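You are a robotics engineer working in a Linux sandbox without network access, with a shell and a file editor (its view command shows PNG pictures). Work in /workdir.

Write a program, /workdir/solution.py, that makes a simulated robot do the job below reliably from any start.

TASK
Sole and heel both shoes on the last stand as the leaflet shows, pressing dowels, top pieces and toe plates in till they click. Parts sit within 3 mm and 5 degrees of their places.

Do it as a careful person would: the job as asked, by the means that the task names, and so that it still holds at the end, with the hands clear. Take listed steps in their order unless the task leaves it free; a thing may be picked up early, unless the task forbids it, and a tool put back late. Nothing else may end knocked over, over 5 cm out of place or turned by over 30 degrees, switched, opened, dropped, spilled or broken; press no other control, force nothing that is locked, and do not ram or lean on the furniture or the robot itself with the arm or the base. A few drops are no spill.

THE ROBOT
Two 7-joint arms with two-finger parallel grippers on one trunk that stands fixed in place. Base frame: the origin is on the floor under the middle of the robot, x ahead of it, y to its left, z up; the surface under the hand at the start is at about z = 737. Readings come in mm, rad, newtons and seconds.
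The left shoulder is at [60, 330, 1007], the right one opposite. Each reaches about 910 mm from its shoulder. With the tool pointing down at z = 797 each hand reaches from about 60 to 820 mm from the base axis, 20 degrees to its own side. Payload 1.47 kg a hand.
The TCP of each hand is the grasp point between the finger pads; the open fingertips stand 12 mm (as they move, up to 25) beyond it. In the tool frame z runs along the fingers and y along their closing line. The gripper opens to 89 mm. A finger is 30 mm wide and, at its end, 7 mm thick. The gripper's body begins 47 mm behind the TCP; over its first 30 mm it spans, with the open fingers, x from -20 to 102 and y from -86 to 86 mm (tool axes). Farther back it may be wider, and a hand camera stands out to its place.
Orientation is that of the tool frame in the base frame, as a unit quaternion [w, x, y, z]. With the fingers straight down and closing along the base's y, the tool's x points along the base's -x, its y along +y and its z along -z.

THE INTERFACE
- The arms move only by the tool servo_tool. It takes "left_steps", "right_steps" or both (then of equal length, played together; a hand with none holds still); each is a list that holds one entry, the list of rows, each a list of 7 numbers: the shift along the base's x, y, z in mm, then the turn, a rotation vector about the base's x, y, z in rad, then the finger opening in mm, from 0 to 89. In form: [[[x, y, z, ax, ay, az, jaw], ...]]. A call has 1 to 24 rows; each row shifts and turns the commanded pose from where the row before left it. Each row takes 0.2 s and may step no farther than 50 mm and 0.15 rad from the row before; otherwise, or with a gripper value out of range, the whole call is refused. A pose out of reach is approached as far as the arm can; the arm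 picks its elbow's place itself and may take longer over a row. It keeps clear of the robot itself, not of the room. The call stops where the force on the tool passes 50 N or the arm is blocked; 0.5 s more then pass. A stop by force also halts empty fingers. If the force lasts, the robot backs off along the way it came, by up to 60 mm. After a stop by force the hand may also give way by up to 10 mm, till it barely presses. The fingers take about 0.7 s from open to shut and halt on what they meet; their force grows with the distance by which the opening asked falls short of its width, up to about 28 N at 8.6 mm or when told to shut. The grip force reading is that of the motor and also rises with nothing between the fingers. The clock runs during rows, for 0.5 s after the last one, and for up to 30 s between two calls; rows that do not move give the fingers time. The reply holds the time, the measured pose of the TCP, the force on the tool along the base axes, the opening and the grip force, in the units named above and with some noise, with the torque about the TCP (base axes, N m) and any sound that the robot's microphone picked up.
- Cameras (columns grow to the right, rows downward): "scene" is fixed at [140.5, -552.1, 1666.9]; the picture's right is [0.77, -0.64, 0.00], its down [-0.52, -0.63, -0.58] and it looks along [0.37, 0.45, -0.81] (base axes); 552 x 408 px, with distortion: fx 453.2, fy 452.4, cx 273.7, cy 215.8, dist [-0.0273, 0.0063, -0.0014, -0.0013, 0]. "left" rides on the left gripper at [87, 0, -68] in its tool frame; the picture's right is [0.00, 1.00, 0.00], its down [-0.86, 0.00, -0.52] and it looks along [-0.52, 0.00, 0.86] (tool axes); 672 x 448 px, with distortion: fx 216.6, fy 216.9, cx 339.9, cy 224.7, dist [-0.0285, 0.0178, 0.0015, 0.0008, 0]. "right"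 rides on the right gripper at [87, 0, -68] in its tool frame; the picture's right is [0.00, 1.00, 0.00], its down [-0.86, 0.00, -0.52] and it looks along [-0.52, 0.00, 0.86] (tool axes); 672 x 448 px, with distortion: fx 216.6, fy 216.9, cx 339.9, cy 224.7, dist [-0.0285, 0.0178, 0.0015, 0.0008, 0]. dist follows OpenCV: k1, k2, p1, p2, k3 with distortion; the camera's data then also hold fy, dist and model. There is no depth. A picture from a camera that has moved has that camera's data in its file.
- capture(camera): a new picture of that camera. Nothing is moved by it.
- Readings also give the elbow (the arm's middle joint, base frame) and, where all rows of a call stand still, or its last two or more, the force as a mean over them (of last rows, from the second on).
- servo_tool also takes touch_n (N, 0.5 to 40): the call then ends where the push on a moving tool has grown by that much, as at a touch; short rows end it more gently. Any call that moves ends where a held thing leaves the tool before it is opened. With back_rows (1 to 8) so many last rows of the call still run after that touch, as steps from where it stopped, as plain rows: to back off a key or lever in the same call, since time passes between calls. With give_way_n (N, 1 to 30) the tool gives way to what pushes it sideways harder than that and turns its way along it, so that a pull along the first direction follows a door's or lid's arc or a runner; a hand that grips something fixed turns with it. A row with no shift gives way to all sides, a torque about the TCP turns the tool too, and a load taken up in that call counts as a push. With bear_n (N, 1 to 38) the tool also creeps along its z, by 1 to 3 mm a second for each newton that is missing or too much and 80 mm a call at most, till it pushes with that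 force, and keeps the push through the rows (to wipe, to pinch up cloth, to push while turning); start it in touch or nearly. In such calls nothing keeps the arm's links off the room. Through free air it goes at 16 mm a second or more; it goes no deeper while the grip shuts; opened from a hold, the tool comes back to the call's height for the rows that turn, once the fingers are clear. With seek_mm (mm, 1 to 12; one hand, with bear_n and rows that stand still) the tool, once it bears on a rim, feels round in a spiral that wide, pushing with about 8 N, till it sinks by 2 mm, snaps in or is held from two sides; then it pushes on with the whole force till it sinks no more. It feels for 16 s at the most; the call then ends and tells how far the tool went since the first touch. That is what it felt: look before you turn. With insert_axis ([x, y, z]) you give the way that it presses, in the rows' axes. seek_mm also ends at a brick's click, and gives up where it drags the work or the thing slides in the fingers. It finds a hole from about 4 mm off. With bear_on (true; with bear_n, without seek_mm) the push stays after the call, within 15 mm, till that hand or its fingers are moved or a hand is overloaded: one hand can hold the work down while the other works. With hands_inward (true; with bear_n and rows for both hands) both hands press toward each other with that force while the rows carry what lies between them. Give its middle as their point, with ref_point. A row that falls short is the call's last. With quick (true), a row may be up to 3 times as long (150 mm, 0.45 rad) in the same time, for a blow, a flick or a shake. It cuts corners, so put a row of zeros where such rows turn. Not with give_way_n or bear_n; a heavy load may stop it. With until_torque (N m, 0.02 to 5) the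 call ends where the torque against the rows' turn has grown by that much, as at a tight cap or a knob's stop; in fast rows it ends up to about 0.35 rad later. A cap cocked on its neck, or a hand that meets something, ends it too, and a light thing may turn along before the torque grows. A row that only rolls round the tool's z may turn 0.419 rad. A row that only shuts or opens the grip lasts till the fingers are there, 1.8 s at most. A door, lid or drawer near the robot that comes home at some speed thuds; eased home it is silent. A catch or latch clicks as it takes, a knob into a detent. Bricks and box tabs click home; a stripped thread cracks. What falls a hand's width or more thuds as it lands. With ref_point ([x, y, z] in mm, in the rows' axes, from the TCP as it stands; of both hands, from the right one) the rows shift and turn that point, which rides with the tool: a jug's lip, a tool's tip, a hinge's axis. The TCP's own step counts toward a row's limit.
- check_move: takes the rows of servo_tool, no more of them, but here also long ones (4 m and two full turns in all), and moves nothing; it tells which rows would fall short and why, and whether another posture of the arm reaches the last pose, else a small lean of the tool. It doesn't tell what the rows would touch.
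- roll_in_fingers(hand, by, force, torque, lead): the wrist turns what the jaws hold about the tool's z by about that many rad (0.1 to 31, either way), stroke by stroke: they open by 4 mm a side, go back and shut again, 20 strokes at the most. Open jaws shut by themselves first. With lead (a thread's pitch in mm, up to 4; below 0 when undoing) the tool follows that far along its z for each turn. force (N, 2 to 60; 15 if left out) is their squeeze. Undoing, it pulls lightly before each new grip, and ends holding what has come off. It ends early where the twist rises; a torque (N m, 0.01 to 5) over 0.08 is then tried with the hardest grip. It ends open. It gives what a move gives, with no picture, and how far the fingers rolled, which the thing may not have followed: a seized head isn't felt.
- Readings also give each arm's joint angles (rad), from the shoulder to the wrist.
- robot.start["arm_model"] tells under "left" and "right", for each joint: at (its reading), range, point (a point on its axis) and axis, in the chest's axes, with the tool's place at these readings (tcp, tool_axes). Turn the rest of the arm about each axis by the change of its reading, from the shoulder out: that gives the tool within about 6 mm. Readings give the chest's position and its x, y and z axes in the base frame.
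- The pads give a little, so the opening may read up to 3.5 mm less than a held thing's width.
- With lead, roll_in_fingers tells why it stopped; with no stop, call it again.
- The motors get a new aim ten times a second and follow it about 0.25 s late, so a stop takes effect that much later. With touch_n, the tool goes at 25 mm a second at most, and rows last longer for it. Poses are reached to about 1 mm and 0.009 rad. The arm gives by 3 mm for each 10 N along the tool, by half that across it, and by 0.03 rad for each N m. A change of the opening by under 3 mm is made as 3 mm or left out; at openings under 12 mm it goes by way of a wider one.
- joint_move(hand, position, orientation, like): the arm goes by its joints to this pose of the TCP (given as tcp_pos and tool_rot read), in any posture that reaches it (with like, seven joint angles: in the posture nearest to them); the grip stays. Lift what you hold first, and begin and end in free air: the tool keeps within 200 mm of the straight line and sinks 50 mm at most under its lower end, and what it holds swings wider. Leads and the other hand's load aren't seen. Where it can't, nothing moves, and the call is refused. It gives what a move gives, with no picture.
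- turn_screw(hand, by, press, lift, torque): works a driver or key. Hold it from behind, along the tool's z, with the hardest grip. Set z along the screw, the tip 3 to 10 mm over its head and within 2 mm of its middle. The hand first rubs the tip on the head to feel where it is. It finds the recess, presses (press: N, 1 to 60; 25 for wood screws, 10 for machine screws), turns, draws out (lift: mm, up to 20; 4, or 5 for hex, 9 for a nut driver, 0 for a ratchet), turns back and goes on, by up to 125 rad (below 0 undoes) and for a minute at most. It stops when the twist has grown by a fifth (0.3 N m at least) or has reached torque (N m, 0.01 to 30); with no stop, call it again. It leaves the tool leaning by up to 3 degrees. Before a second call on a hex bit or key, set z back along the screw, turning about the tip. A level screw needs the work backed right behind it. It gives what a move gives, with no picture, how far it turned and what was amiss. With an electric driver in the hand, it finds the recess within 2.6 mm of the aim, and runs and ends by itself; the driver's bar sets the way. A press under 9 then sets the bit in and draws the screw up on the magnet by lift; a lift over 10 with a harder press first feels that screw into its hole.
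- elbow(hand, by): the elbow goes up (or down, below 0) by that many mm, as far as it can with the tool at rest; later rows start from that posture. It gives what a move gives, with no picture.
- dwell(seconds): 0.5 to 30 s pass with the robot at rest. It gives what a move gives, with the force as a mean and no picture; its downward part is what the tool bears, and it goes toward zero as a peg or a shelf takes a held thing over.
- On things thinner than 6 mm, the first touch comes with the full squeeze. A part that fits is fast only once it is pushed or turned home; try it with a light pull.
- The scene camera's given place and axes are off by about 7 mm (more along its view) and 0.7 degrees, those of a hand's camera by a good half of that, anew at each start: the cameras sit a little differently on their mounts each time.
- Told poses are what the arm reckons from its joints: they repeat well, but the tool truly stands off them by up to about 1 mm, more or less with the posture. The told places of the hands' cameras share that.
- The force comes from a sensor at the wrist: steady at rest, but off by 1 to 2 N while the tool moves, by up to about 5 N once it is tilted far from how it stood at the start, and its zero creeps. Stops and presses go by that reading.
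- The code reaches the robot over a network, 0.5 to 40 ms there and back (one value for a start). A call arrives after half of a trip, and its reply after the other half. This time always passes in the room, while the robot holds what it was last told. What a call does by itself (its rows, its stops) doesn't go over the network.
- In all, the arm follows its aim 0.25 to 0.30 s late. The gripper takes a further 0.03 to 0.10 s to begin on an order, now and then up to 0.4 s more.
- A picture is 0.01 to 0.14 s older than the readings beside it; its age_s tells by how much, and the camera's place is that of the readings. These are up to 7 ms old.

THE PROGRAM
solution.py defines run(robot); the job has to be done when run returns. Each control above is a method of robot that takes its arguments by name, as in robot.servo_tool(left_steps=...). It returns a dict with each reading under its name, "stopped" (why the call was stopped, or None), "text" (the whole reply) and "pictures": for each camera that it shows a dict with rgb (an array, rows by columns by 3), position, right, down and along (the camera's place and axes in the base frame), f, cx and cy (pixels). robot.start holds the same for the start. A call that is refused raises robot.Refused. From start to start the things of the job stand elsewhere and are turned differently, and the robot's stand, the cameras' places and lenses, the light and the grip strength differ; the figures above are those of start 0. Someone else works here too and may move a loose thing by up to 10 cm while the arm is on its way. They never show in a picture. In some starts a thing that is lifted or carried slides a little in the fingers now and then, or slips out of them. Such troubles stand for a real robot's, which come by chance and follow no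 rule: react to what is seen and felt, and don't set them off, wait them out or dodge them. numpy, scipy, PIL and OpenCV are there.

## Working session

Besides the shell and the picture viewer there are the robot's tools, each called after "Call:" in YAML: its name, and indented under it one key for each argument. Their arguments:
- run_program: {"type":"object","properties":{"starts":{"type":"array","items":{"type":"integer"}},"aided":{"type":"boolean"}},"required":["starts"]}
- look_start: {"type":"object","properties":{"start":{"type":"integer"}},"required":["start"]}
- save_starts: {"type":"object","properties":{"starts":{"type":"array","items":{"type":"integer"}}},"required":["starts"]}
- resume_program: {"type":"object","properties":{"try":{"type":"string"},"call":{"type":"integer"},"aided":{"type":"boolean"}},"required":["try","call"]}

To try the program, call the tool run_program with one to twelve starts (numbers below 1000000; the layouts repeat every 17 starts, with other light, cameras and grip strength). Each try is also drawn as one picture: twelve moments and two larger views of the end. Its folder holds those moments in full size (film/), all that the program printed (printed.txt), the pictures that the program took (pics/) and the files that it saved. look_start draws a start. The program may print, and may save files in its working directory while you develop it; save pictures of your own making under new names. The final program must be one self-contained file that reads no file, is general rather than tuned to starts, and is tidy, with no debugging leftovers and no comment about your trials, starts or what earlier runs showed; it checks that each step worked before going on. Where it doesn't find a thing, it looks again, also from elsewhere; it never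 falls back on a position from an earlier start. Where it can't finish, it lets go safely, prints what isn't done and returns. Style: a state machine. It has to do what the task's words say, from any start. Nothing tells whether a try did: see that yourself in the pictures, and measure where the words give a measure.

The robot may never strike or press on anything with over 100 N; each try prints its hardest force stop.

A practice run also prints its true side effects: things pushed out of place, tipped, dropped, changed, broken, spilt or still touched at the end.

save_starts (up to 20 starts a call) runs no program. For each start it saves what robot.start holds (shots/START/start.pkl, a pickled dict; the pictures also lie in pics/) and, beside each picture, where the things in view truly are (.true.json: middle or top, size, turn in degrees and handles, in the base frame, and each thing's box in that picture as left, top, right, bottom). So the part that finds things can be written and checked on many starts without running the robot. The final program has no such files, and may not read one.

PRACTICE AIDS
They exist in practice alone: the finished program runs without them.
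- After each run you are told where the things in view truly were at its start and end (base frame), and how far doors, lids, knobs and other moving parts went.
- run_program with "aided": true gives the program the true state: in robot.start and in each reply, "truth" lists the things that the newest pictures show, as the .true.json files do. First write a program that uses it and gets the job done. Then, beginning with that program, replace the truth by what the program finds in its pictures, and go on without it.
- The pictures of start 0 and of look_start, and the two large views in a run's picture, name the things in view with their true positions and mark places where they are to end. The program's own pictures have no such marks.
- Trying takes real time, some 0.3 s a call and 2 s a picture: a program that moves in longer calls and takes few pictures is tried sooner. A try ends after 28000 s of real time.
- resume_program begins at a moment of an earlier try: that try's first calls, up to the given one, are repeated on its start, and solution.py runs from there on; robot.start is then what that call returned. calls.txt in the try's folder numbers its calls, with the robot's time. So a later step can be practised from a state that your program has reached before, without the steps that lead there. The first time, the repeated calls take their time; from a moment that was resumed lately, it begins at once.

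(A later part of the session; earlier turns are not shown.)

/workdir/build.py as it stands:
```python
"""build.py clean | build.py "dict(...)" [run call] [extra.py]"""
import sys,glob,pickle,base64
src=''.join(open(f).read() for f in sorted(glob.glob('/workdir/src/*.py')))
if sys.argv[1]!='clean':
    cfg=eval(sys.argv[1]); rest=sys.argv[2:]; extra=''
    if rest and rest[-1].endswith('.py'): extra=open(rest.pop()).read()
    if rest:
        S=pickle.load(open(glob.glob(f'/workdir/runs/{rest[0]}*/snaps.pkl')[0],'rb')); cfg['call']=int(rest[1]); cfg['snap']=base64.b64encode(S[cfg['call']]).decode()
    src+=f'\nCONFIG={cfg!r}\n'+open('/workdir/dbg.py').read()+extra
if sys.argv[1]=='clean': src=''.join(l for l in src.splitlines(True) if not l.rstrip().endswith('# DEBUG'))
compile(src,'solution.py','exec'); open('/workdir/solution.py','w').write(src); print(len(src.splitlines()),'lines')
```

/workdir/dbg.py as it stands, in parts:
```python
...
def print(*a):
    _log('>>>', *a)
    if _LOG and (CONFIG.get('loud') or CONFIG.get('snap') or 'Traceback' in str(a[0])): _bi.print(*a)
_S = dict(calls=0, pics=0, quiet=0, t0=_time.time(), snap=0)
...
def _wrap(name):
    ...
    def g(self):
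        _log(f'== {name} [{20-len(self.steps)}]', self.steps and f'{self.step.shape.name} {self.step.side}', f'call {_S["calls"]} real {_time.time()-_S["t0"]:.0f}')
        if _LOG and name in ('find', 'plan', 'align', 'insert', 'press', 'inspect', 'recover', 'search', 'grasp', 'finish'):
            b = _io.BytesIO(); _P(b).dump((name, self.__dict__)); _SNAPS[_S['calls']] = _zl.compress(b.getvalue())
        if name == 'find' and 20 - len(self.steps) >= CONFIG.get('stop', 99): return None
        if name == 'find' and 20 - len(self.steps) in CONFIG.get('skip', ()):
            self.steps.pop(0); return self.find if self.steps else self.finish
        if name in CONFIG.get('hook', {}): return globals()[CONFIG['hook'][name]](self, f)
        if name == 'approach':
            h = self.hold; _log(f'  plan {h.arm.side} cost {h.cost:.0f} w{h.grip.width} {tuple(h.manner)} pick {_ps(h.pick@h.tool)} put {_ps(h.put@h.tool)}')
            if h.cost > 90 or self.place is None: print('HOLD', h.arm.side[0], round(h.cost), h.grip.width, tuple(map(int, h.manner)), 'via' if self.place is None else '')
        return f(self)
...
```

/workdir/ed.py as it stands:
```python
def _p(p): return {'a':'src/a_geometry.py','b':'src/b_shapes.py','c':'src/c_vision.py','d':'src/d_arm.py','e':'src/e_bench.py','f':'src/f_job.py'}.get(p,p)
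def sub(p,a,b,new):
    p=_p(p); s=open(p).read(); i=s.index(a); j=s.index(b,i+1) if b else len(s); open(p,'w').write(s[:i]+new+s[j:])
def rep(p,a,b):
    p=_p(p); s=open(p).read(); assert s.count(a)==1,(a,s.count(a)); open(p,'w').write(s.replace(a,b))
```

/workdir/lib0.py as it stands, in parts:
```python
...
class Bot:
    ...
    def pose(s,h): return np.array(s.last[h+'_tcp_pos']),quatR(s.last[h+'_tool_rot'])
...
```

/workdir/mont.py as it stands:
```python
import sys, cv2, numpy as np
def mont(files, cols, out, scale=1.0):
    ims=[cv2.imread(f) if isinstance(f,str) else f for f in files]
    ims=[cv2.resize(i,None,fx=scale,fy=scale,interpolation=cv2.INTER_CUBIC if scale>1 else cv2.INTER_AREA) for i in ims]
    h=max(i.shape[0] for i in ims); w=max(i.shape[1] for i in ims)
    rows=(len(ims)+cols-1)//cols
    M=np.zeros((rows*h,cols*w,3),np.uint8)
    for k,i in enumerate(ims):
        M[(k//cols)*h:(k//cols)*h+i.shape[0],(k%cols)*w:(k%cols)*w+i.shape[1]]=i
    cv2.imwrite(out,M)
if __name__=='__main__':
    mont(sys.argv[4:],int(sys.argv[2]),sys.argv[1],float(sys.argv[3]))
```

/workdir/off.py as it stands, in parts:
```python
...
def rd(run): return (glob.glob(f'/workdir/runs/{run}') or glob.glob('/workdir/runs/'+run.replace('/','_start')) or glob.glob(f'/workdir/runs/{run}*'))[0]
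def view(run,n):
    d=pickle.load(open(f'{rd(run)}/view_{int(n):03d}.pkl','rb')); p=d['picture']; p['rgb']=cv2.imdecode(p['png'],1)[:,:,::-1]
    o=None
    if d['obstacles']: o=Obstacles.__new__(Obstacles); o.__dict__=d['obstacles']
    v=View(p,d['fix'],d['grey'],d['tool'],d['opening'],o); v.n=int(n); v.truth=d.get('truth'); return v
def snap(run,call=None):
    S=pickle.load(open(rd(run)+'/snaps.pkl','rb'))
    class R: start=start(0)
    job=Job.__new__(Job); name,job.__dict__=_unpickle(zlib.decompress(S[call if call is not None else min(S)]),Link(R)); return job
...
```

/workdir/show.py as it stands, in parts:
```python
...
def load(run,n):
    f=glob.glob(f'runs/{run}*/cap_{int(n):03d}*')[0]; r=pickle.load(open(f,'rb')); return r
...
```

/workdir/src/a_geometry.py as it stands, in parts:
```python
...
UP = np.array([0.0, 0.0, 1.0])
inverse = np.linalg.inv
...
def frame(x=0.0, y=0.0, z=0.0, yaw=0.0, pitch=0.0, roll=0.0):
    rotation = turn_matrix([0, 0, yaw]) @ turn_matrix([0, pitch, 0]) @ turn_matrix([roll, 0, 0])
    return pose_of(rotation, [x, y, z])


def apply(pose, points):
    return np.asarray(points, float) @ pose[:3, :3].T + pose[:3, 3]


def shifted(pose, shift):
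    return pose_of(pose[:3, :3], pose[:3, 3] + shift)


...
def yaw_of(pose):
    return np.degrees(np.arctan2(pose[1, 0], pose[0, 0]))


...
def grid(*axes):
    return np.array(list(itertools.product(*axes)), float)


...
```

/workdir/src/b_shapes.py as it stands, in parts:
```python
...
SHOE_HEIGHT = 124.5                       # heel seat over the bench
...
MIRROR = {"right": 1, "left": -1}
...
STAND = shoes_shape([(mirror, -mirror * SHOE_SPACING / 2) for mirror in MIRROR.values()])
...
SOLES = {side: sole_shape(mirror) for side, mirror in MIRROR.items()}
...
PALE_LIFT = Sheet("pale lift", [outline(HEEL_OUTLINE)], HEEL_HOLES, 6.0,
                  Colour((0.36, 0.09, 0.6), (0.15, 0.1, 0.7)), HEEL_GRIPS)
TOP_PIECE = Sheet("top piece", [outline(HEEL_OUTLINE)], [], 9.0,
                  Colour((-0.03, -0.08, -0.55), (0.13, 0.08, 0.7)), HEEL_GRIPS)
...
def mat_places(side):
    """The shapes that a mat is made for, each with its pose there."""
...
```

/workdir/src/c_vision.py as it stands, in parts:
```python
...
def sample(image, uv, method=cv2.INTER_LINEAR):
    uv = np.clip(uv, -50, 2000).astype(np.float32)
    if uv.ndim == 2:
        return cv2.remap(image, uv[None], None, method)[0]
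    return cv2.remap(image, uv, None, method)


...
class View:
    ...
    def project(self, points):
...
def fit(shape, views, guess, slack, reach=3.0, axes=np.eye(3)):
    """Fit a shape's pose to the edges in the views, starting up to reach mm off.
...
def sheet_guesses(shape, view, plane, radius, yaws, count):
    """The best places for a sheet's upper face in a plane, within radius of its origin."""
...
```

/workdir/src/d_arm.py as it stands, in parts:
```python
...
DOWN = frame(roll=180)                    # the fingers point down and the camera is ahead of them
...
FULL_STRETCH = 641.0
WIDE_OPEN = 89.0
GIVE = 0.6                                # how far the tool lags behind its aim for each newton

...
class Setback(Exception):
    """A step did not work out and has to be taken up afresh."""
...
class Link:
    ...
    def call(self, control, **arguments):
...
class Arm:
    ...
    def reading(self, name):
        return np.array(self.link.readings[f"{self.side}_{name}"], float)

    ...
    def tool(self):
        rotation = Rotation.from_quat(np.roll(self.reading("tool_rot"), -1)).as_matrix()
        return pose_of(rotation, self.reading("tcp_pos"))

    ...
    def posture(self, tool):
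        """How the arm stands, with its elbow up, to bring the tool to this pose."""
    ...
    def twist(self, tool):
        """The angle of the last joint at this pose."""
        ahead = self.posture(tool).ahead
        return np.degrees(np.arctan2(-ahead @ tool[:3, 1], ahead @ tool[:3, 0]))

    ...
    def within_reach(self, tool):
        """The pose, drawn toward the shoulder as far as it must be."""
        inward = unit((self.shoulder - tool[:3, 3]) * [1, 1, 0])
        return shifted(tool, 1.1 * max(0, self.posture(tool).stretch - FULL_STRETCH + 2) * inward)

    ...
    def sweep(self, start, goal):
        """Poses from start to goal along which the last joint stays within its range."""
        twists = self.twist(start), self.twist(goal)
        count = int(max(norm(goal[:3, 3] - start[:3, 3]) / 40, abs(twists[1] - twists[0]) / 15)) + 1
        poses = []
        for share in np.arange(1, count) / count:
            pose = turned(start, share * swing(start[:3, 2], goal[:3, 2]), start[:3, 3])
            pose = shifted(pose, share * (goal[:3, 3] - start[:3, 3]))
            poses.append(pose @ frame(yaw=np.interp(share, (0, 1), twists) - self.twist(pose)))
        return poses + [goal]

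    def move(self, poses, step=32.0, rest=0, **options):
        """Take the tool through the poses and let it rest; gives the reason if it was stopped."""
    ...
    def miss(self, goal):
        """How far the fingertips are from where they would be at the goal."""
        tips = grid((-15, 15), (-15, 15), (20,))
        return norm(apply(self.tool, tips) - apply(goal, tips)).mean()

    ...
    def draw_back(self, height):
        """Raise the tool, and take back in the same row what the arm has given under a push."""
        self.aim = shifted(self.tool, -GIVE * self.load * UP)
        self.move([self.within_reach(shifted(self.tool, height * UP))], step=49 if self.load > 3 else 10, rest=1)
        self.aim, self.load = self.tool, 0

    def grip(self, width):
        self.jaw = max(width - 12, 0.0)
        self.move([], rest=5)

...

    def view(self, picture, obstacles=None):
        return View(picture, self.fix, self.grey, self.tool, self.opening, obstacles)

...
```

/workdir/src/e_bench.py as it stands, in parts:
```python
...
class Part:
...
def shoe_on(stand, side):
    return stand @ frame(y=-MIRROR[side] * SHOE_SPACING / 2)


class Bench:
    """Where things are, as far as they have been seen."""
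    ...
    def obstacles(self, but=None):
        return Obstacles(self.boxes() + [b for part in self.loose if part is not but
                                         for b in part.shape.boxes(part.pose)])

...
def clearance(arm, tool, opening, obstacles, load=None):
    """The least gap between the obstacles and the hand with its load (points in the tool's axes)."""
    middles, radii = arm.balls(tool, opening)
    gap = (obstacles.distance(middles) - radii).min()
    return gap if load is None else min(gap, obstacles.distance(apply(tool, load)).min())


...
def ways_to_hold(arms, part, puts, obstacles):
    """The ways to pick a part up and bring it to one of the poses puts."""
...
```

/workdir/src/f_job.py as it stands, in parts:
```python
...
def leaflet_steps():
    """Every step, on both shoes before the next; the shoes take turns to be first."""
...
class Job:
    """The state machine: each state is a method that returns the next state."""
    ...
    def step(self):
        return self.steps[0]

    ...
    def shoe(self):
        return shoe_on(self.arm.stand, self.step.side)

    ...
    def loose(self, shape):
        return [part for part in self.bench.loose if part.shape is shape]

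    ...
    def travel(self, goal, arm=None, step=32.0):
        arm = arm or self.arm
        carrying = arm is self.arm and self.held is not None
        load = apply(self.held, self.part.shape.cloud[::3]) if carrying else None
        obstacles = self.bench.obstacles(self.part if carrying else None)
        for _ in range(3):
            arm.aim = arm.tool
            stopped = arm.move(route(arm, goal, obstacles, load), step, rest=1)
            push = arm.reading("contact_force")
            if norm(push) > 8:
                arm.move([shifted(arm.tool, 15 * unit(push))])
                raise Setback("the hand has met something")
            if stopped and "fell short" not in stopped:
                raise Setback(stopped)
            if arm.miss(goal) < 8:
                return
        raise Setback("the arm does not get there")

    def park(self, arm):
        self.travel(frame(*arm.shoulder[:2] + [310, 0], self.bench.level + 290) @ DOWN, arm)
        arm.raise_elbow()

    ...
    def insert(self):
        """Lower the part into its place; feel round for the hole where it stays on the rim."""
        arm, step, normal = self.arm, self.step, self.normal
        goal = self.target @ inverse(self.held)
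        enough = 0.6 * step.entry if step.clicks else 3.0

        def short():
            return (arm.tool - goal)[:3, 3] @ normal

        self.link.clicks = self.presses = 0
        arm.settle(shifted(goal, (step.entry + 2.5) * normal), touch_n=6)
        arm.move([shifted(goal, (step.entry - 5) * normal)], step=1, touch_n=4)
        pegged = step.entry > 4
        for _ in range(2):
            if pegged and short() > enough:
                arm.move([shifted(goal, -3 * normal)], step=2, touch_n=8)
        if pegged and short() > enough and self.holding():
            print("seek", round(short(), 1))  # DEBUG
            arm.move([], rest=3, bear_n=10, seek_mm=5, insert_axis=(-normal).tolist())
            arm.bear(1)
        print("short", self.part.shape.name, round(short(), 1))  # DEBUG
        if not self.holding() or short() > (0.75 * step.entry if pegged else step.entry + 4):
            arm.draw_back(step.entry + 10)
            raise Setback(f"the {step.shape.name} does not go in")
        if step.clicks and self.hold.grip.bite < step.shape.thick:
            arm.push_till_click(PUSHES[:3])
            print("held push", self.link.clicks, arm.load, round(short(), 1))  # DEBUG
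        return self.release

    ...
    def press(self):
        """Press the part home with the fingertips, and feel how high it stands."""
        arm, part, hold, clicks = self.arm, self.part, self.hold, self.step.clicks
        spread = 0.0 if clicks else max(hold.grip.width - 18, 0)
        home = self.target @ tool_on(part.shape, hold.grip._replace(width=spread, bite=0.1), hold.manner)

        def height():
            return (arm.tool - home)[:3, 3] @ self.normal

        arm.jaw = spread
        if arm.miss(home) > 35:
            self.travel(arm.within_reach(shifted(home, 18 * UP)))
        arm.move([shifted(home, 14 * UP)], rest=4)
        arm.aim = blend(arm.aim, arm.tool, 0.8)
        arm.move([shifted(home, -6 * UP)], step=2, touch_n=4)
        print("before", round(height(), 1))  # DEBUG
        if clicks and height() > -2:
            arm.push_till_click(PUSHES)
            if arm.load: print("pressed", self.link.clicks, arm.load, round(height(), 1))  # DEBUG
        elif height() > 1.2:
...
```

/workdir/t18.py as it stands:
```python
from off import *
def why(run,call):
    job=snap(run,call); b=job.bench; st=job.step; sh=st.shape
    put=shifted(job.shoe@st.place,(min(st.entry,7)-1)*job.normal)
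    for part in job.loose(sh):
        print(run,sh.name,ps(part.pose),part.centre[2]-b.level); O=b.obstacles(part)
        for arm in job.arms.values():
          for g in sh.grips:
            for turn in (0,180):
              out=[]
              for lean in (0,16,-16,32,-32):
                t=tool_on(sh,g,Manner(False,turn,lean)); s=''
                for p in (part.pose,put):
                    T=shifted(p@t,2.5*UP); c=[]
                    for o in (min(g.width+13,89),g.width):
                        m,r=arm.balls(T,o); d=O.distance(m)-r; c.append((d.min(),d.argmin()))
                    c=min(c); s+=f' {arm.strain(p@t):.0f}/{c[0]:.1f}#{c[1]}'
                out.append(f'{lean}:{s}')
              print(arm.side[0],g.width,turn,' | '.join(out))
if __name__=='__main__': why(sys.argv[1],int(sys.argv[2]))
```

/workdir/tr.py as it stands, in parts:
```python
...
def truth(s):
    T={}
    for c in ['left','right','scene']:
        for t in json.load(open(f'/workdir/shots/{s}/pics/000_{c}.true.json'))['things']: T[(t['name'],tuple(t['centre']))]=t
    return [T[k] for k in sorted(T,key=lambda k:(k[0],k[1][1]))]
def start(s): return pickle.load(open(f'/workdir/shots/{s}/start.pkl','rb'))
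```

```bash
cd /workdir && python3 - <<'E'
s=open('t18.py').read()
s=s.replace("def why(run,call):\n    job=snap(run,call); b=job.bench; st=job.step; sh=st.shape","def why(run,call):\n    st=snap(run,call).step; S=sorted(pickle.load(open(rd(run)+'/snaps.pkl','rb'))); job=snap(run,S[S.index(call)-1]); job.steps=[st]; b=job.bench; sh=st.shape")
open('t18.py','w').write(s)
s=open('dbg.py').read()
s=s.replace("_SNAPS[_S['calls']] = _zl.compress(b.getvalue())","_SNAPS.setdefault(_S['calls'], _zl.compress(b.getvalue()))")
open('dbg.py','w').write(s)
E
python3 t18.py 020/0 253;  python3 t18.py 020/7 223
```

```text
>>> 020/0 sole [ 356.62 -134.74  760.02] yaw -3.4 tilt 0.1 29.576707887428597
>>> l 54.5 0 0: 2/-3.8#61 1/8.8#0 | 16: 1/-3.9#61 1/9.3#16 | -16: 4/-3.7#61 3/9.3#0 | 32: 1/-4.1#61 1/9.6#16 | -32: 9/-3.5#61 4/9.6#0
>>> l 54.5 180 0: 5/-3.8#28 11/8.8#48 | 16: 4/-3.7#28 4/9.3#48 | -16: 12/-3.9#28 16/9.3#32 | 32: 2/-3.5#28 3/9.6#48 | -32: 15/-4.1#28 18/9.6#32
>>> l 77.8 0 0: 1/-14.5#61 1/9.3#0 | 16: 1/-14.6#61 1/9.9#16 | -16: 2/-14.4#61 1/9.9#0 | 32: inf/-14.8#61 inf/10.2#16 | -32: 4/-12.2#61 5/10.2#0
>>> l 77.8 180 0: 12/-14.5#28 17/9.3#48 | 16: 5/-14.4#28 12/9.9#48 | -16: 15/-14.6#28 19/9.9#32 | 32: 4/-12.2#28 6/10.2#48 | -32: inf/-14.8#28 inf/10.2#32
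>>> r 54.5 0 0: inf/-3.8#61 2/8.8#0 | 16: 1/-3.9#61 1/9.3#16 | -16: inf/-3.7#61 2/9.3#0 | 32: 1/-4.1#61 1/9.6#16 | -32: inf/-3.5#61 3/9.6#0
>>> r 54.5 180 0: inf/-3.8#28 9/8.8#48 | 16: inf/-3.7#28 3/9.3#48 | -16: 19/-3.9#28 14/9.3#32 | 32: inf/-3.5#28 2/9.6#48 | -32: inf/-4.1#28 17/9.6#32
>>> r 77.8 0 0: 1/-14.5#61 1/9.3#0 | 16: 1/-14.6#61 1/9.9#16 | -16: inf/-14.4#61 2/9.9#0 | 32: 0/-14.8#61 1/10.2#16 | -32: inf/-12.2#61 4/10.2#0
>>> r 77.8 180 0: 19/-14.5#28 15/9.3#48 | 16: inf/-14.4#28 10/9.9#48 | -16: inf/-14.6#28 18/9.9#32 | 32: inf/-12.2#28 5/10.2#48 | -32: inf/-14.8#28 18/10.2#32
>>> 020/7 sole [400.2  182.29 760.  ] yaw -3.9 tilt 0.1 29.267639376120314
>>> l 54.5 0 0: inf/-17.8#29 2/7.6#34 | 16: 0/-19.1#29 1/8.1#50 | -16: inf/-14.4#29 4/8.1#34 | 32: 0/-20.9#29 1/8.3#50 | -32: inf/-12.6#29 4/8.3#34
>>> l 54.5 180 0: inf/-17.8#60 10/7.6#18 | 16: inf/-14.4#60 5/8.1#18 | -16: inf/-19.1#60 16/8.1#2 | 32: inf/-12.6#60 2/8.3#18 | -32: inf/-20.9#60 19/8.3#2
>>> l 77.8 0 0: 0/-28.9#29 1/8.5#0 | 16: 0/-32.7#29 1/9.0#16 | -16: inf/-26.3#28 1/9.0#0 | 32: 0/-33.3#28 1/9.3#16 | -32: inf/-31.0#29 8/9.3#0
>>> l 77.8 180 0: inf/-28.9#60 17/8.5#48 | 16: inf/-26.3#61 11/9.0#48 | -16: inf/-32.7#60 19/9.0#32 | 32: inf/-31.0#60 9/9.3#48 | -32: inf/-33.3#61 20/9.3#32
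>>> r 54.5 0 0: 2/-17.8#29 2/7.6#34 | 16: 2/-19.1#29 1/8.1#50 | -16: 3/-14.4#29 2/8.1#34 | 32: 3/-20.9#29 1/8.3#50 | -32: 5/-12.6#29 3/8.3#34
>>> r 54.5 180 0: 3/-17.8#60 7/7.6#18 | 16: 3/-14.4#60 3/8.1#18 | -16: 9/-19.1#60 13/8.1#2 | 32: 2/-12.6#60 2/8.3#18 | -32: 14/-20.9#60 16/8.3#2
>>> r 77.8 0 0: 2/-28.9#29 1/8.5#0 | 16: inf/-32.7#29 1/9.0#16 | -16: 2/-26.3#28 2/9.0#0 | 32: inf/-33.3#28 inf/9.3#16 | -32: 3/-31.0#29 2/9.3#0
>>> r 77.8 180 0: 10/-28.9#60 14/8.5#48 | 16: 4/-26.3#61 8/9.0#48 | -16: inf/-32.7#60 16/9.0#32 | 32: 3/-31.0#60 3/9.3#48 | -32: inf/-33.3#61 inf/9.3#32
```

```bash
cd /workdir && cat tr.py | head -30; python3 - <<'E'
from off import *
for s in range(17):
    T=truth(s) if 'truth' in globals() else None
    if s==0: print([ (t['name'],t.get('size')) for t in T if 'shoe' in t['name'] or 'stand' in t['name']])
    break
E
```

```text
import json,pickle
def truth(s):
    T={}
    for c in ['left','right','scene']:
        for t in json.load(open(f'/workdir/shots/{s}/pics/000_{c}.true.json'))['things']: T[(t['name'],tuple(t['centre']))]=t
    return [T[k] for k in sorted(T,key=lambda k:(k[0],k[1][1]))]
def start(s): return pickle.load(open(f'/workdir/shots/{s}/start.pkl','rb'))
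>>> []
```

```bash
cd /workdir && python3 - <<'E'
from off import *
print(sorted({t['name'] for s in range(17) for t in truth(s)}))
E
grep -n "locate sole" runs/020_start7/log.txt | cut -c1-60 | head -5;  grep -n "fit toe plate" runs/020_start3/log.txt runs/020_start2/log.txt| cut -c1-90 | head -30 | awk 'NR%3==1'; grep -n "locate toe" runs/020_start2/log.txt | cut -c1-150
```

```text
>>> ['cork filler', 'dark heel lift', 'heel dowel', 'leather sole', 'pale heel lift', 'rubber top piece', 'steel shank', 'toe plate']
38:  locate sole v[7, 8] 1.0s [400.2  182.29 760.  ] yaw -3.
77:  locate sole v[13, 14] 2.6s [ 343.54 -176.38  760.26] ya
453:  locate sole v[43, 44] 0.7s [399.95 181.82 759.49] yaw 
464:  locate sole v[45, 46] 0.8s [400.06 181.91 759.57] yaw 
475:  locate sole v[47, 48] 0.7s [400.11 181.72 759.7 ] yaw 
runs/020_start3/log.txt:918:  fit toe plate v[83] q0.94 s1.00 [ 443.36 -494.9   763.76] ya
runs/020_start3/log.txt:935:  fit toe plate v[85] q0.77 s0.47 [617.1  -25.   922.94] yaw 7
runs/020_start3/log.txt:953:  fit toe plate v[86, 87] q0.94 s1.00 [616.77 -25.94 899.22] y
runs/020_start3/log.txt:979:  fit toe plate v[88, 89] q0.75 s1.00 [619.34 138.19 761.63] y
runs/020_start3/log.txt:990:  fit toe plate v[90] q0.63 s0.58 [602.86  98.59 926.06] yaw 8
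runs/020_start3/log.txt:1007:  fit toe plate v[91, 92] q0.93 s1.00 [602.16  99.96 897.08] 
runs/020_start2/log.txt:957:  fit toe plate v[89, 90] q0.94 s1.00 [ 636.76 -529.09  754.78
runs/020_start2/log.txt:984:  fit toe plate v[92, 93] q0.97 s1.00 [ 609.05 -104.67  892.6 
runs/020_start2/log.txt:1008:  fit toe plate v[94] q0.91 s1.00 [667.51  55.04 758.8 ] yaw 
runs/020_start2/log.txt:1023:  fit toe plate v[96] q0.89 s0.50 [605.04  25.41 920.09] yaw 
44:  locate toe plate v[7, 8] 1.2s [669.88  54.32 759.11] yaw 97.2 tilt 0.0
83:  locate toe plate v[13, 14] 1.7s [ 636.77 -528.51  754.36] yaw -65.6 tilt 49.0
```

View /workdir/runs/020_start7/film.png

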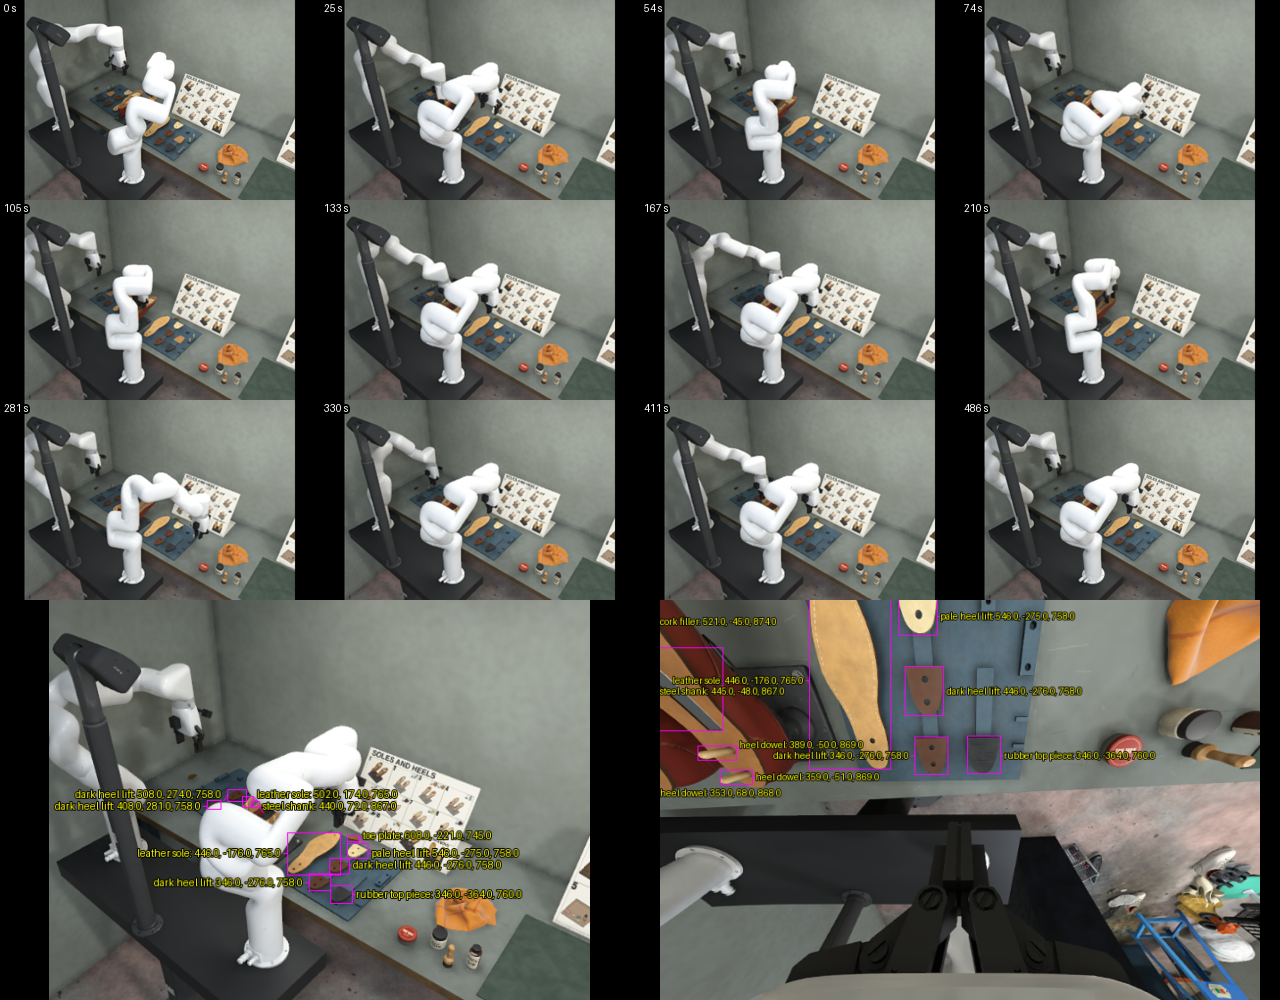

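```bash
cd /workdir && cat > t19.py <<'E'
from off import *
# carve the shoe's upper (left shoe mirrored onto right) from background pixels
xs=np.arange(-40,240,4.); ys=np.arange(-56,56.1,1.); zs=np.arange(-110,18,2.)
P=grid(xs,ys,zs); cnt=np.zeros(len(P)); 
for run in ('020/2','020/3','020/7','020/0'):
    S=sorted(pickle.load(open(rd(run)+'/snaps.pkl','rb'))); job=snap(run,S[-1]); st=job.bench.stand
    for n in range(13,100):
        try: v=view(run,n)
        except Exception: continue
        t=v.tone; bg=(t[...,0]<0.12)&(t[...,1]>-0.06)&(t[...,2]>-0.75)&(v.clear>0)
        bg=cv2.erode(bg.astype(np.uint8),None,iterations=1).astype(np.float32)
        for side in MIRROR:
            Q=apply(shoe_on(st,side),P*[1,MIRROR[side],1]); d=(Q-v.pose[:3,3])@v.pose[:3,2]
            uv=v.project(Q).reshape(len(xs),-1,2)
            cnt+=(sample(bg,uv).ravel()>0.9)&(d>30)
C=(cnt<3).reshape(len(xs),len(ys),len(zs)); np.save('/tmp/carve.npy',cnt)
for i in range(0,len(xs),4):
    row=[]
    for z in (10,-2,-10,-20,-30,-40,-50,-60,-70,-80,-90):
        m=C[i,:,np.argmin(abs(zs-z))]; row.append(f'{ys[m].min():4.0f}' if m.any() else '   .')
    print(f'{xs[i]:5.0f}',*row)
E
python3 t19.py; python3 off.py 2 1 020/2:94- 95- 020/3:88- 020/7:45-
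```

```text
>>>   -40    .    .    .    .    .    .    .    .    .    .    .
>>>   -24    .    .    .    .    .    .    .    .    .    .    .
>>>    -8    .    .  -23  -12    .    .  -15  -12   -6    .    .
>>>     8    .    .    .    .  -23    .  -19  -18   -8   15    .
>>>    24    .    .    .  -26  -25    .    .  -20  -14   -1    0
>>>    40    .  -26  -26  -26  -24    .   36  -36  -25  -20  -30
>>>    56   -9  -26    .    .    .    .  -36  -36  -40  -38  -40
>>>    72  -17  -26    .    .  -29   28  -38  -39  -42   -6  -43
>>>    88  -24  -30  -32  -35  -39  -38  -38  -46  -39  -14  -23
>>>   104  -33  -36  -38  -34  -30  -25  -20  -15  -42  -48  -48
>>>   120  -38  -41  -36  -31  -26  -22   -3    .    .    .    .
>>>   136  -41  -38  -35  -30  -23   -9    4    .    .    .    .
>>>   152  -41  -38  -35  -28  -16   -2    .    .    .    .    .
>>>   168  -40  -36  -34  -24  -11    2    .    .    .    .    .
>>>   184  -35  -32  -30  -21   -7    .    .    .    .    .    .
>>>   200  -29  -27  -25  -13    .    .    .    .    .    .    .
>>>   216  -22  -19  -10    .    .    .    .    .    .    .    .
>>>   232    .    .    .    .    .    .    .    .    .    .    .
```

View /workdir/v/a.png

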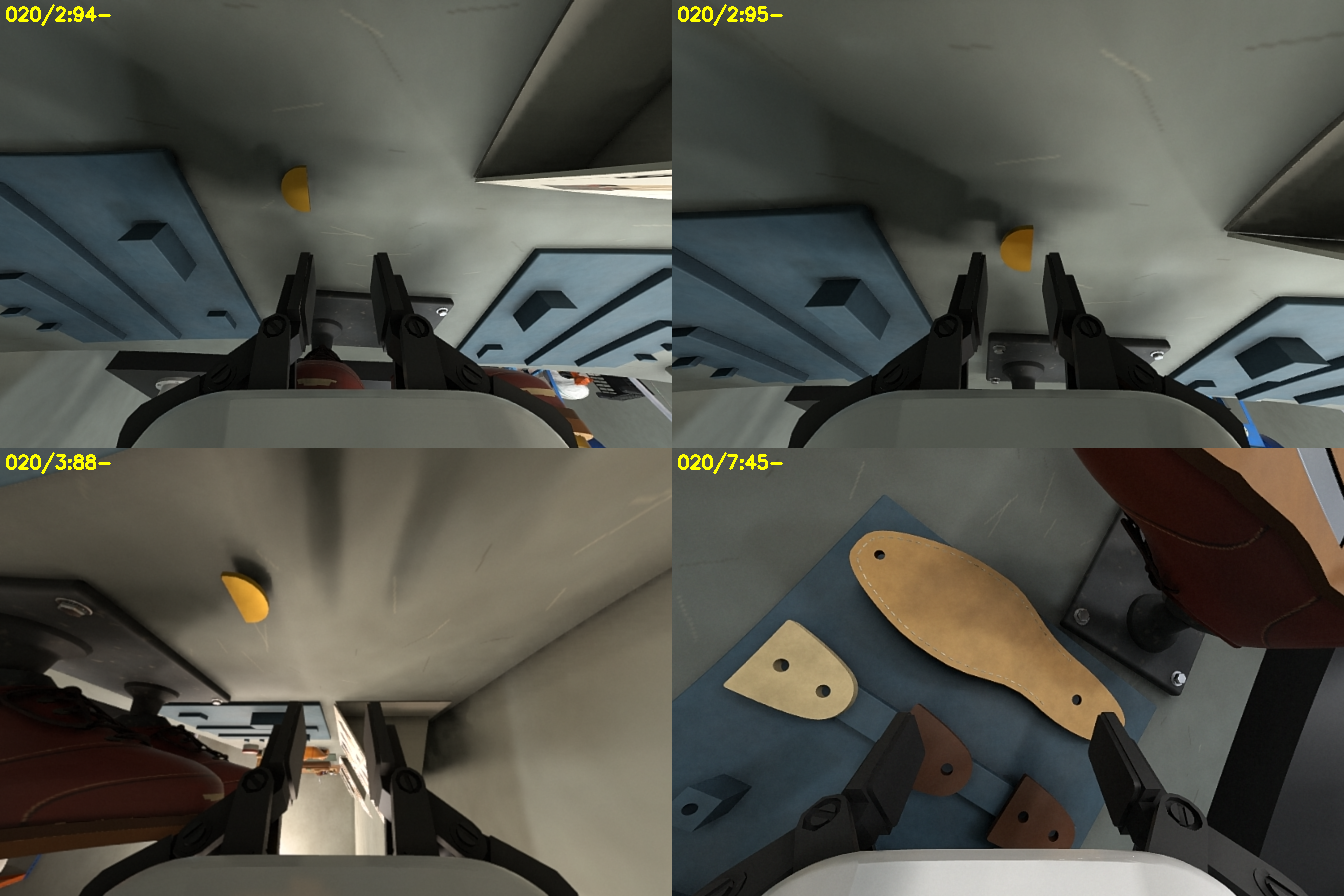

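```bash
cd /workdir && python3 - <<'E'
from off import *
for s in range(0,34):
    S=start(s)
    if s>=17 and s not in (21,): continue
    print(s,*[f"{np.round(S[h+'_tcp_pos'])} {np.degrees(S[h+'_joint angles']).round()} el{S[h+'_elbow'][2]:.0f} y{np.degrees(Rotation.from_quat(np.roll(S[h+'_tool_rot'],-1)).as_euler('ZYX')[0]):.0f}" for h in ('left','right')])
print(np.degrees(start(0)['arm_model']['left']['range']).round())
E
grep -m1 "#3 " runs/020_start4/log.txt | cut -c1-900
```

```text
>>> 0 [ 381.   89. 1107.] [  49.  -15.  -10.  109.   -3.   85. -141.] el1304 y180 [ 407. -220. 1072.] [  65.  -29.  -36.  121.  -17.   84. -146.] el1284 y180
>>> 1 [ 360.  154. 1132.] [  39.  -24.   -7.  113.   -3.   91. -147.] el1296 y180 [ 359. -155. 1095.] [  59.  -28.  -22.  120.  -10.   86. -139.] el1289 y-180
>>> 2 [ 384.   79. 1085.] [  44.  -14.   -5.  112.   -1.   82. -141.] el1304 y180 [ 372. -276. 1106.] [  83.  -52.  -42.  120.  -32.  102. -133.] el1220 y180
>>> 3 [ 359.  155. 1095.] [  65.  -29.  -26.  120.  -12.   87. -137.] el1286 y180 [ 390. -248. 1107.] [  86.  -46.  -44.  117.  -30.   98. -133.] el1239 y180
>>> 4 [ 320.   24. 1140.] [  41.  -14.    8.  103.    2.   91. -132.] el1304 y180 [ 464. -369. 1056.] [  80.  -44.  -60.  114.  -37.   91. -153.] el1236 y-180
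>>> 5 [ 379.   99. 1077.] [  51.  -17.  -13.  116.   -4.   81. -141.] el1302 y-180 [ 373. -274. 1121.] [  81.  -48.  -40.  117.  -30.  102. -136.] el1231 y-180
>>> 6 [ 406.  222. 1121.] [  90.  -40.  -47.  111.  -28.   98. -134.] el1254 y180 [ 372. -121. 1106.] [  56.  -21.  -18.  113.   -6.   86. -140.] el1299 y180
>>> 7 [ 383.   83. 1119.] [  44.  -13.   -5.  106.   -1.   87. -141.] el1304 y-180 [ 404. -224. 1042.] [  65.  -30.  -37.  126.  -18.   79. -145.] el1281 y-180
>>> 8 [ 428.  177. 1047.] [  73.  -23.  -42.  120.  -15.   78. -144.] el1293 y-180 [ 345. -186. 1132.] [  67.  -34.  -27.  116.  -15.   95. -136.] el1276 y180
>>> 9 [ 428.  177. 1079.] [  73.  -22.  -41.  114.  -14.   83. -144.] el1293 y-180 [ 453. -216. 1060.] [  92.  -33.  -58.  114.  -28.   85. -139.] el1267 y180
>>> 10 [ 431.  169. 1056.] [  91.  -28.  -54.  116.  -23.   82. -136.] el1279 y-180 [ 420. -195. 1076.] [  92.  -37.  -52.  116.  -28.   89. -133.] el1260 y180
>>> 11 [ 319.   28. 1135.] [  42.  -14.    6.  104.    1.   90. -132.] el1304 y180 [ 425. -323. 1050.] [  69.  -40.  -50.  123.  -30.   86. -151.] el1252 y180
>>> 12 [ 463.    7. 1057.] [  28.    7.   12.   93.   -1.   79. -140.] el1291 y180 [ 425. -391. 1045.] [-60. -30.  40. 124.  19.  80. 153.] el1282 y180
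>>> 13 [ 451.  103. 1055.] [  37.   -5.   -6.  108.   -1.   77. -149.] el1304 y180 [ 414. -208. 1055.] [  90.  -40.  -52.  121.  -30.   87. -132.] el1253 y180
>>> 14 [ 360.  153. 1098.] [  64.  -28.  -25.  119.  -11.   87. -138.] el1288 y-180 [ 338. -197. 1132.] [  67.  -37.  -27.  118.  -16.   96. -136.] el1270 y180
>>> 15 [ 360.  154. 1127.] [  39.  -24.   -7.  114.   -3.   90. -147.] el1296 y-180 [ 370. -129. 1114.] [  57.  -22.  -19.  113.   -7.   88. -140.] el1298 y180
>>> 16 [ 390.   34. 1078.] [  36.   -7.    5.  106.    1.   81. -139.] el1304 y180 [ 418. -328. 1072.] [  77.  -48.  -50.  120.  -34.   94. -145.] el1229 y180
>>> 21 [ 388.   52. 1054.] [  37.  -10.    3.  113.    1.   77. -140.] el1305 y180 [ 418. -331. 1046.] [  69.  -43.  -50.  125.  -32.   87. -150.] el1243 y180
>>> [[-175.  175.]
 [-116.  118.]
 [-175.  175.]
 [  -3.  181.]
 [-175.  175.]
 [ -95.  178.]
 [-175.  175.]]
   #3 t3 r 24 [-78.75  32.5  -30.69] j89  -> [430.8, -354.6, 1043.6] F [-0.1, 0.0, 0.0] o 88.7 g 0.2 q567 [ -76.  156. -175.]  {'right hand out of reach, approached as far as the arm can': "row 10 (row 10: the arm would meet the robot's body; short by 4.0 mm and 0.122 rad)"}
```

```bash
cd /workdir && python3 - <<'E'
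from ed import *
rep('d','''        twists = self.twist(start), self.twist(goal)
''','''        joint = np.degrees(self.reading("joint angles")[-1])
        twists = joint + (self.twist(start) - joint + 180) % 360 - 180, self.twist(goal)
''')
rep('d','''    def view(self, picture''','''    def unwind(self, goal):
        """Go by the joints to a pose in free air, and into an easy posture."""
        orientation = np.roll(Rotation.from_matrix(goal[:3, :3]).as_quat(), 1)
        self.link.call("joint_move", hand=self.side, position=goal[:3, 3].tolist(),
                       orientation=orientation.tolist(), like=EASY_POSTURE)

    def view(self, picture''')
rep('d','''WIDE_OPEN = 89.0
''','''EASY_POSTURE = [0.0, -0.5, 0.0, 2.1, 0.0, 1.4, 0.0]
WIDE_OPEN = 89.0
''')
rep('f','''        raise Setback("the arm does not get there")

    def park(self, arm):
        self.travel(frame(*arm.shoulder[:2] + [310, 0], self.bench.level + 290) @ DOWN, arm)
''','''        rest = self.rest_pose(arm)
        arm.move([arm.within_reach(shifted(arm.tool, max(rest[2, 3] - arm.tool[2, 3], 0) * UP))], touch_n=6)
        if clearance(arm, arm.tool, arm.jaw, obstacles, load) > 70:
            arm.unwind(rest)
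        raise Setback("the arm does not get there")

    def rest_pose(self, arm):
        return frame(*arm.shoulder[:2] + [310, 0], self.bench.level + 290) @ DOWN

    def park(self, arm):
        self.travel(self.rest_pose(arm), arm)
''')
rep('f','''        if step.clicks and self.hold.grip.bite < step.shape.thick:
''','''        if step.shape is TOP_PIECE:
''')
rep('f','''        arm.jaw = spread
        if arm.miss(home) > 35:
''','''        if height() < 8:
            arm.draw_back(14 - height())
        arm.jaw = spread
        if arm.miss(home) > 35:
''')
E
grep "locate dowel" runs/020_start6/log.txt | grep yaw | sed 's/.*s \[/[/' | cut -c1-150 | head -14; grep -m3 "calibrate 4" runs/020_start6/log.txt; python3 - <<'E'
from tr import *
for a in (4,21): print([(t['name'][:5],t['centre']) for t in truth(a)][:5])
E
python3 build.py "dict(stop=0)"
```

```text
[668.16 551.64 767.61] yaw 1.4 tilt 0.0 [623.81 544.44 767.76] yaw -1.2 tilt 0.0
[ 734.48 -308.89  767.19] yaw 1.3 tilt 0.0 [ 689.47 -309.06  767.68] yaw 1.6 tilt 0.0
[667.79 551.81 767.15] yaw 5.2 tilt 0.0 [623.33 544.42 766.77] yaw -3.1 tilt 0.0
[549.85  36.92 883.39] yaw -1.0 tilt 90.0
[623.66 544.43 766.02] yaw -0.4 tilt 0.0
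[549.67  32.69 885.14] yaw -1.0 tilt 90.0
[623.4  544.35 766.08] yaw -3.4 tilt 0.0
[668.02 552.53 766.17] yaw -1.0 tilt 0.0
[623.67 543.55 768.84] yaw 3.8 tilt 0.0 [668.05 549.94 782.89] yaw 0.9 tilt 0.0
[668.12 552.1  766.01] yaw -0.7 tilt 0.0
[549.57  34.2  884.67] yaw -1.1 tilt 90.0
[668.13 552.12 766.44] yaw 1.0 tilt 0.0
[668.11 551.92 766.08] yaw 2.4 tilt 0.0
[549.7   36.86 883.55] yaw -0.7 tilt 90.0
  calibrate 4 [-1.33 -0.81 -2.18] [ 0.1  -0.22  0.14] [544.49 105.35 863.95] yaw 5.2 tilt 0.0 None
  calibrate 4 [-1.42 -1.39 -0.5 ] [ 0.11 -0.22  0.13] [544.61 105.51 862.16] yaw 5.2 tilt 0.0 862.1314418839048
  calibrate 4 [ 1.09 -0.61 -1.39] [0.08 0.1  0.4 ] [543.91 105.37 862.64] yaw 5.4 tilt 0.0 None
[('cork ', [484.0, -387.0, 750.0]), ('cork ', [556.0, 320.0, 750.0]), ('dark ', [490.0, -301.0, 751.0]), ('dark ', [391.0, -289.0, 751.0]), ('dark ', [526.0, 238.0, 751.0])]
[('cork ', [484.0, -387.0, 763.0]), ('cork ', [556.0, 320.0, 763.0]), ('dark ', [490.0, -301.0, 764.0]), ('dark ', [391.0, -289.0, 764.0]), ('dark ', [526.0, 238.0, 764.0])]
1791 lines
```

```bash
cd /workdir && cat t12.py; python3 - <<'E'
from tr import *
print(truth(8)[0]); print([(t['name'],t['centre'],t['yaw'],t['tilt']) for t in truth(8) if t['name'] in('toe plate','leather sole')])
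for L in range(17): print(L,len(truth(L)),len(truth(L+17)),end=' | ')
E
```

```text
from off import *
# why is there no hold?
def why(r,c):
    job=snap(r,c); st=job.step
    entry=job.seat(job.arms[st.side])@frame(z=min(st.entry,7)-1)
    for part in job.loose(st.shape):
        ob=job.bench.obstacles(part); print(r,part.shape.name,ps(part.pose))
        for arm,grip,flip,lean in itertools.product([job.arms[st.side]],st.shape.grips[:1],(0,180),(0,16,-16,32,-32)):
            t=tool_on(grip,st.shape.thick,flip,lean); o=[]
            for p in (part.pose,entry):
                T=p@t; P=arm.posture(T); o.append(f'stretch {P.stretch:.0f} bend {P.bend:.0f} twist {arm.twist(T):.0f} gap {min(clearance(arm,T,w,ob) for w in (grip.width,grip.width+13)):.1f}')
            print(flip,lean,*o)
if __name__=='__main__':
    for a in sys.argv[1:]: why(a.split(':')[0],int(a.split(':')[1]))
{'name': 'cork filler', 'centre': [633.0, -326.0, 759.0], 'size': [62.0, 52.0, 4.0], 'yaw': -2.0, 'tilt': 0, 'foot_top_z': [757.0, 761.0], 'box': [295, 300, 330, 327]}
[('leather sole', [637.0, -139.0, 767.0], -2.0, 0), ('leather sole', [792.0, 203.0, 745.0], 77.0, 5), ('toe plate', [769.0, -348.0, 756.0], -140.0, 0)]
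0 16 16 | 1 16 16 | 2 16 16 | 3 16 16 | 4 16 16 | 5 16 16 | 6 16 16 | 7 16 16 | 8 16 16 | 9 16 16 | 10 16 16 | 11 16 16 | 12 16 16 | 13 16 16 | 14 16 16 | 15 16 16 | 16 16 16 | 
```

```bash
cd /workdir && cat > t20.py <<'E'
from off import *
import os
ST['quiet']=1
def mk(L):
    class R: start=start(L)
    job=Job(R); T=truth(L); level=np.mean([t['centre'][2] for t in T if 'lift' in t['name']])-21
    C=pickle.load(open('stands.pkl','rb')) if os.path.exists('stands.pkl') else {}
    if L not in C:
        P=[]
        for s in (L,L+17):
            class R2: start=start(s)
            lv=np.mean([t['centre'][2] for t in truth(s) if 'lift' in t['name']])-21
            for arm in Job(R2).arms.values():
                v=arm.view(R2.start['pictures'][arm.side])
                for g in sheet_guesses(STAND,v,frame(550,0,lv+SHOE_HEIGHT),330,np.arange(0,360,6),1):
                    f=fit(STAND,[v],g,[20,20,15,.7,.7,8],14)
                    if f.quality>.8: P.append([*f.pose[:2,3],yaw_of(f.pose)])
        C[L]=np.mean(P,0); pickle.dump(C,open('stands.pkl','wb'))
    st=frame(*C[L][:2],level+SHOE_HEIGHT,C[L][2]); b=job.bench=Bench(st); job.arm=job.arms['left']
    for a in job.arms.values(): a.stand=st
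    for side in MIRROR:
        t=[t for t in T if 'pale' in t['name']][side=='left']
        pl=[p for s,p in mat_places(side) if s is PALE_LIFT][0]
        mat=frame(*t['centre'],t['yaw'])@frame(*-PALE_LIFT.middle)@inverse(pl); b.mats[side]=mat
        for s,p in mat_places(side):
            p=mat@p
            if s.name=='sole':
                t=[t for t in T if 'sole' in t['name']][side=='left']; p=frame(*t['centre'],t['yaw'],t['tilt'])@frame(*-s.middle)
            b.loose.append(Part(s,p))
    return job
if __name__=='__main__':
  for L in range(17):
    job=mk(L); o=[]
    for side in MIRROR:
        sh=SOLES[side]; p=job.loose(sh)[0]; rel=inverse(shoe_on(job.bench.stand,side))@p.pose
        job.steps=[s for s in leaflet_steps() if s.shape is sh]
        H=sorted(ways_to_hold(job.arms.values(),p,[shifted(job.shoe@job.step.place,6*UP)],job.bench.obstacles(p)),key=lambda h:h.cost)
        o.append(f'{side[0]} grip@{apply(rel,(68,0,0))[:2].round()} yaw{yaw_of(rel):.0f} '+(f'{H[0].arm.side[0]} c{H[0].cost:.0f} w{H[0].grip.width} {tuple(map(int,H[0].manner))}' if H else 'NONE'))
    print(L,job.bench.stand[:2,3].round(),' | '.join(o))
E
python3 t20.py
```

```text
>>> 0 [397.  38.] r grip@[  40. -115.] yaw1 NONE | l grip@[336.  79.] yaw-180 l c64 w54.5 (0, 180, 0)
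>>> 1 [317.  82.] r grip@[  43. -100.] yaw-1 NONE | l grip@[332. -23.] yaw49 l c40 w54.5 (0, 0, 0)
>>> 2 [399. -46.] r grip@[  39. -165.] yaw7 r c52 w54.5 (0, 0, 16) | l grip@[ 96. 152.] yaw9 l c64 w54.5 (0, 0, 8)
>>> 3 [400.  12.] r grip@[  73. -121.] yaw1 r c85 w54.5 (0, 0, 8) | l grip@[161. 149.] yaw13 l c54 w54.5 (0, 0, 8)
>>> 4 [405. -30.] r grip@[  60. -108.] yaw-8 NONE | l grip@[ 64. 121.] yaw-19 l c77 w54.5 (0, 0, 8)
>>> 5 [456. -17.] r grip@[  38. -116.] yaw5 l c172 w54.5 (0, 0, -32) | l grip@[327. 113.] yaw-179 l c84 w54.5 (0, 180, -16)
>>> 6 [545. 106.] r grip@[  62. -116.] yaw-4 NONE | l grip@[ 74. 118.] yaw4 NONE
>>> 7 [355.   6.] r grip@[  48. -125.] yaw-3 r c78 w54.5 (0, 0, 16) | l grip@[121. 104.] yaw-7 NONE
>>> 8 [507.  68.] r grip@[  77. -153.] yaw-7 r c66 w54.5 (0, 0, 8) | l grip@[285.  16.] yaw72 NONE
>>> 9 [473.  52.] r grip@[  60. -105.] yaw-3 NONE | l grip@[120. 112.] yaw-19 NONE
>>> 10 [526.  81.] r grip@[  51. -120.] yaw1 r c102 w54.5 (0, 0, 8) | l grip@[114. 139.] yaw9 l c42 w54.5 (0, 0, 8)
>>> 11 [338. -27.] r grip@[  58. -121.] yaw1 r c85 w54.5 (0, 0, 16) | l grip@[172. 110.] yaw-8 l c127 w77.8 (0, 0, 24)
>>> 12 [ 379. -113.] r grip@[  36. -151.] yaw2 r c41 w54.5 (0, 0, 16) | l grip@[ 87. 131.] yaw-2 l c73 w54.5 (0, 0, 8)
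>>> 13 [432.  18.] r grip@[  50. -107.] yaw2 NONE | l grip@[ 71. 102.] yaw-1 NONE
>>> 14 [483.  50.] r grip@[   5. -134.] yaw4 r c62 w54.5 (0, 0, 8) | l grip@[ 43. 117.] yaw-2 NONE
>>> 15 [376.  95.] r grip@[  59. -105.] yaw0 NONE | l grip@[114. 120.] yaw0 r c177 w54.5 (0, 0, -24)
>>> 16 [344. -79.] r grip@[  73. -117.] yaw-0 NONE | l grip@[250.  -2.] yaw-15 r c86 w77.8 (0, 0, 0)
```

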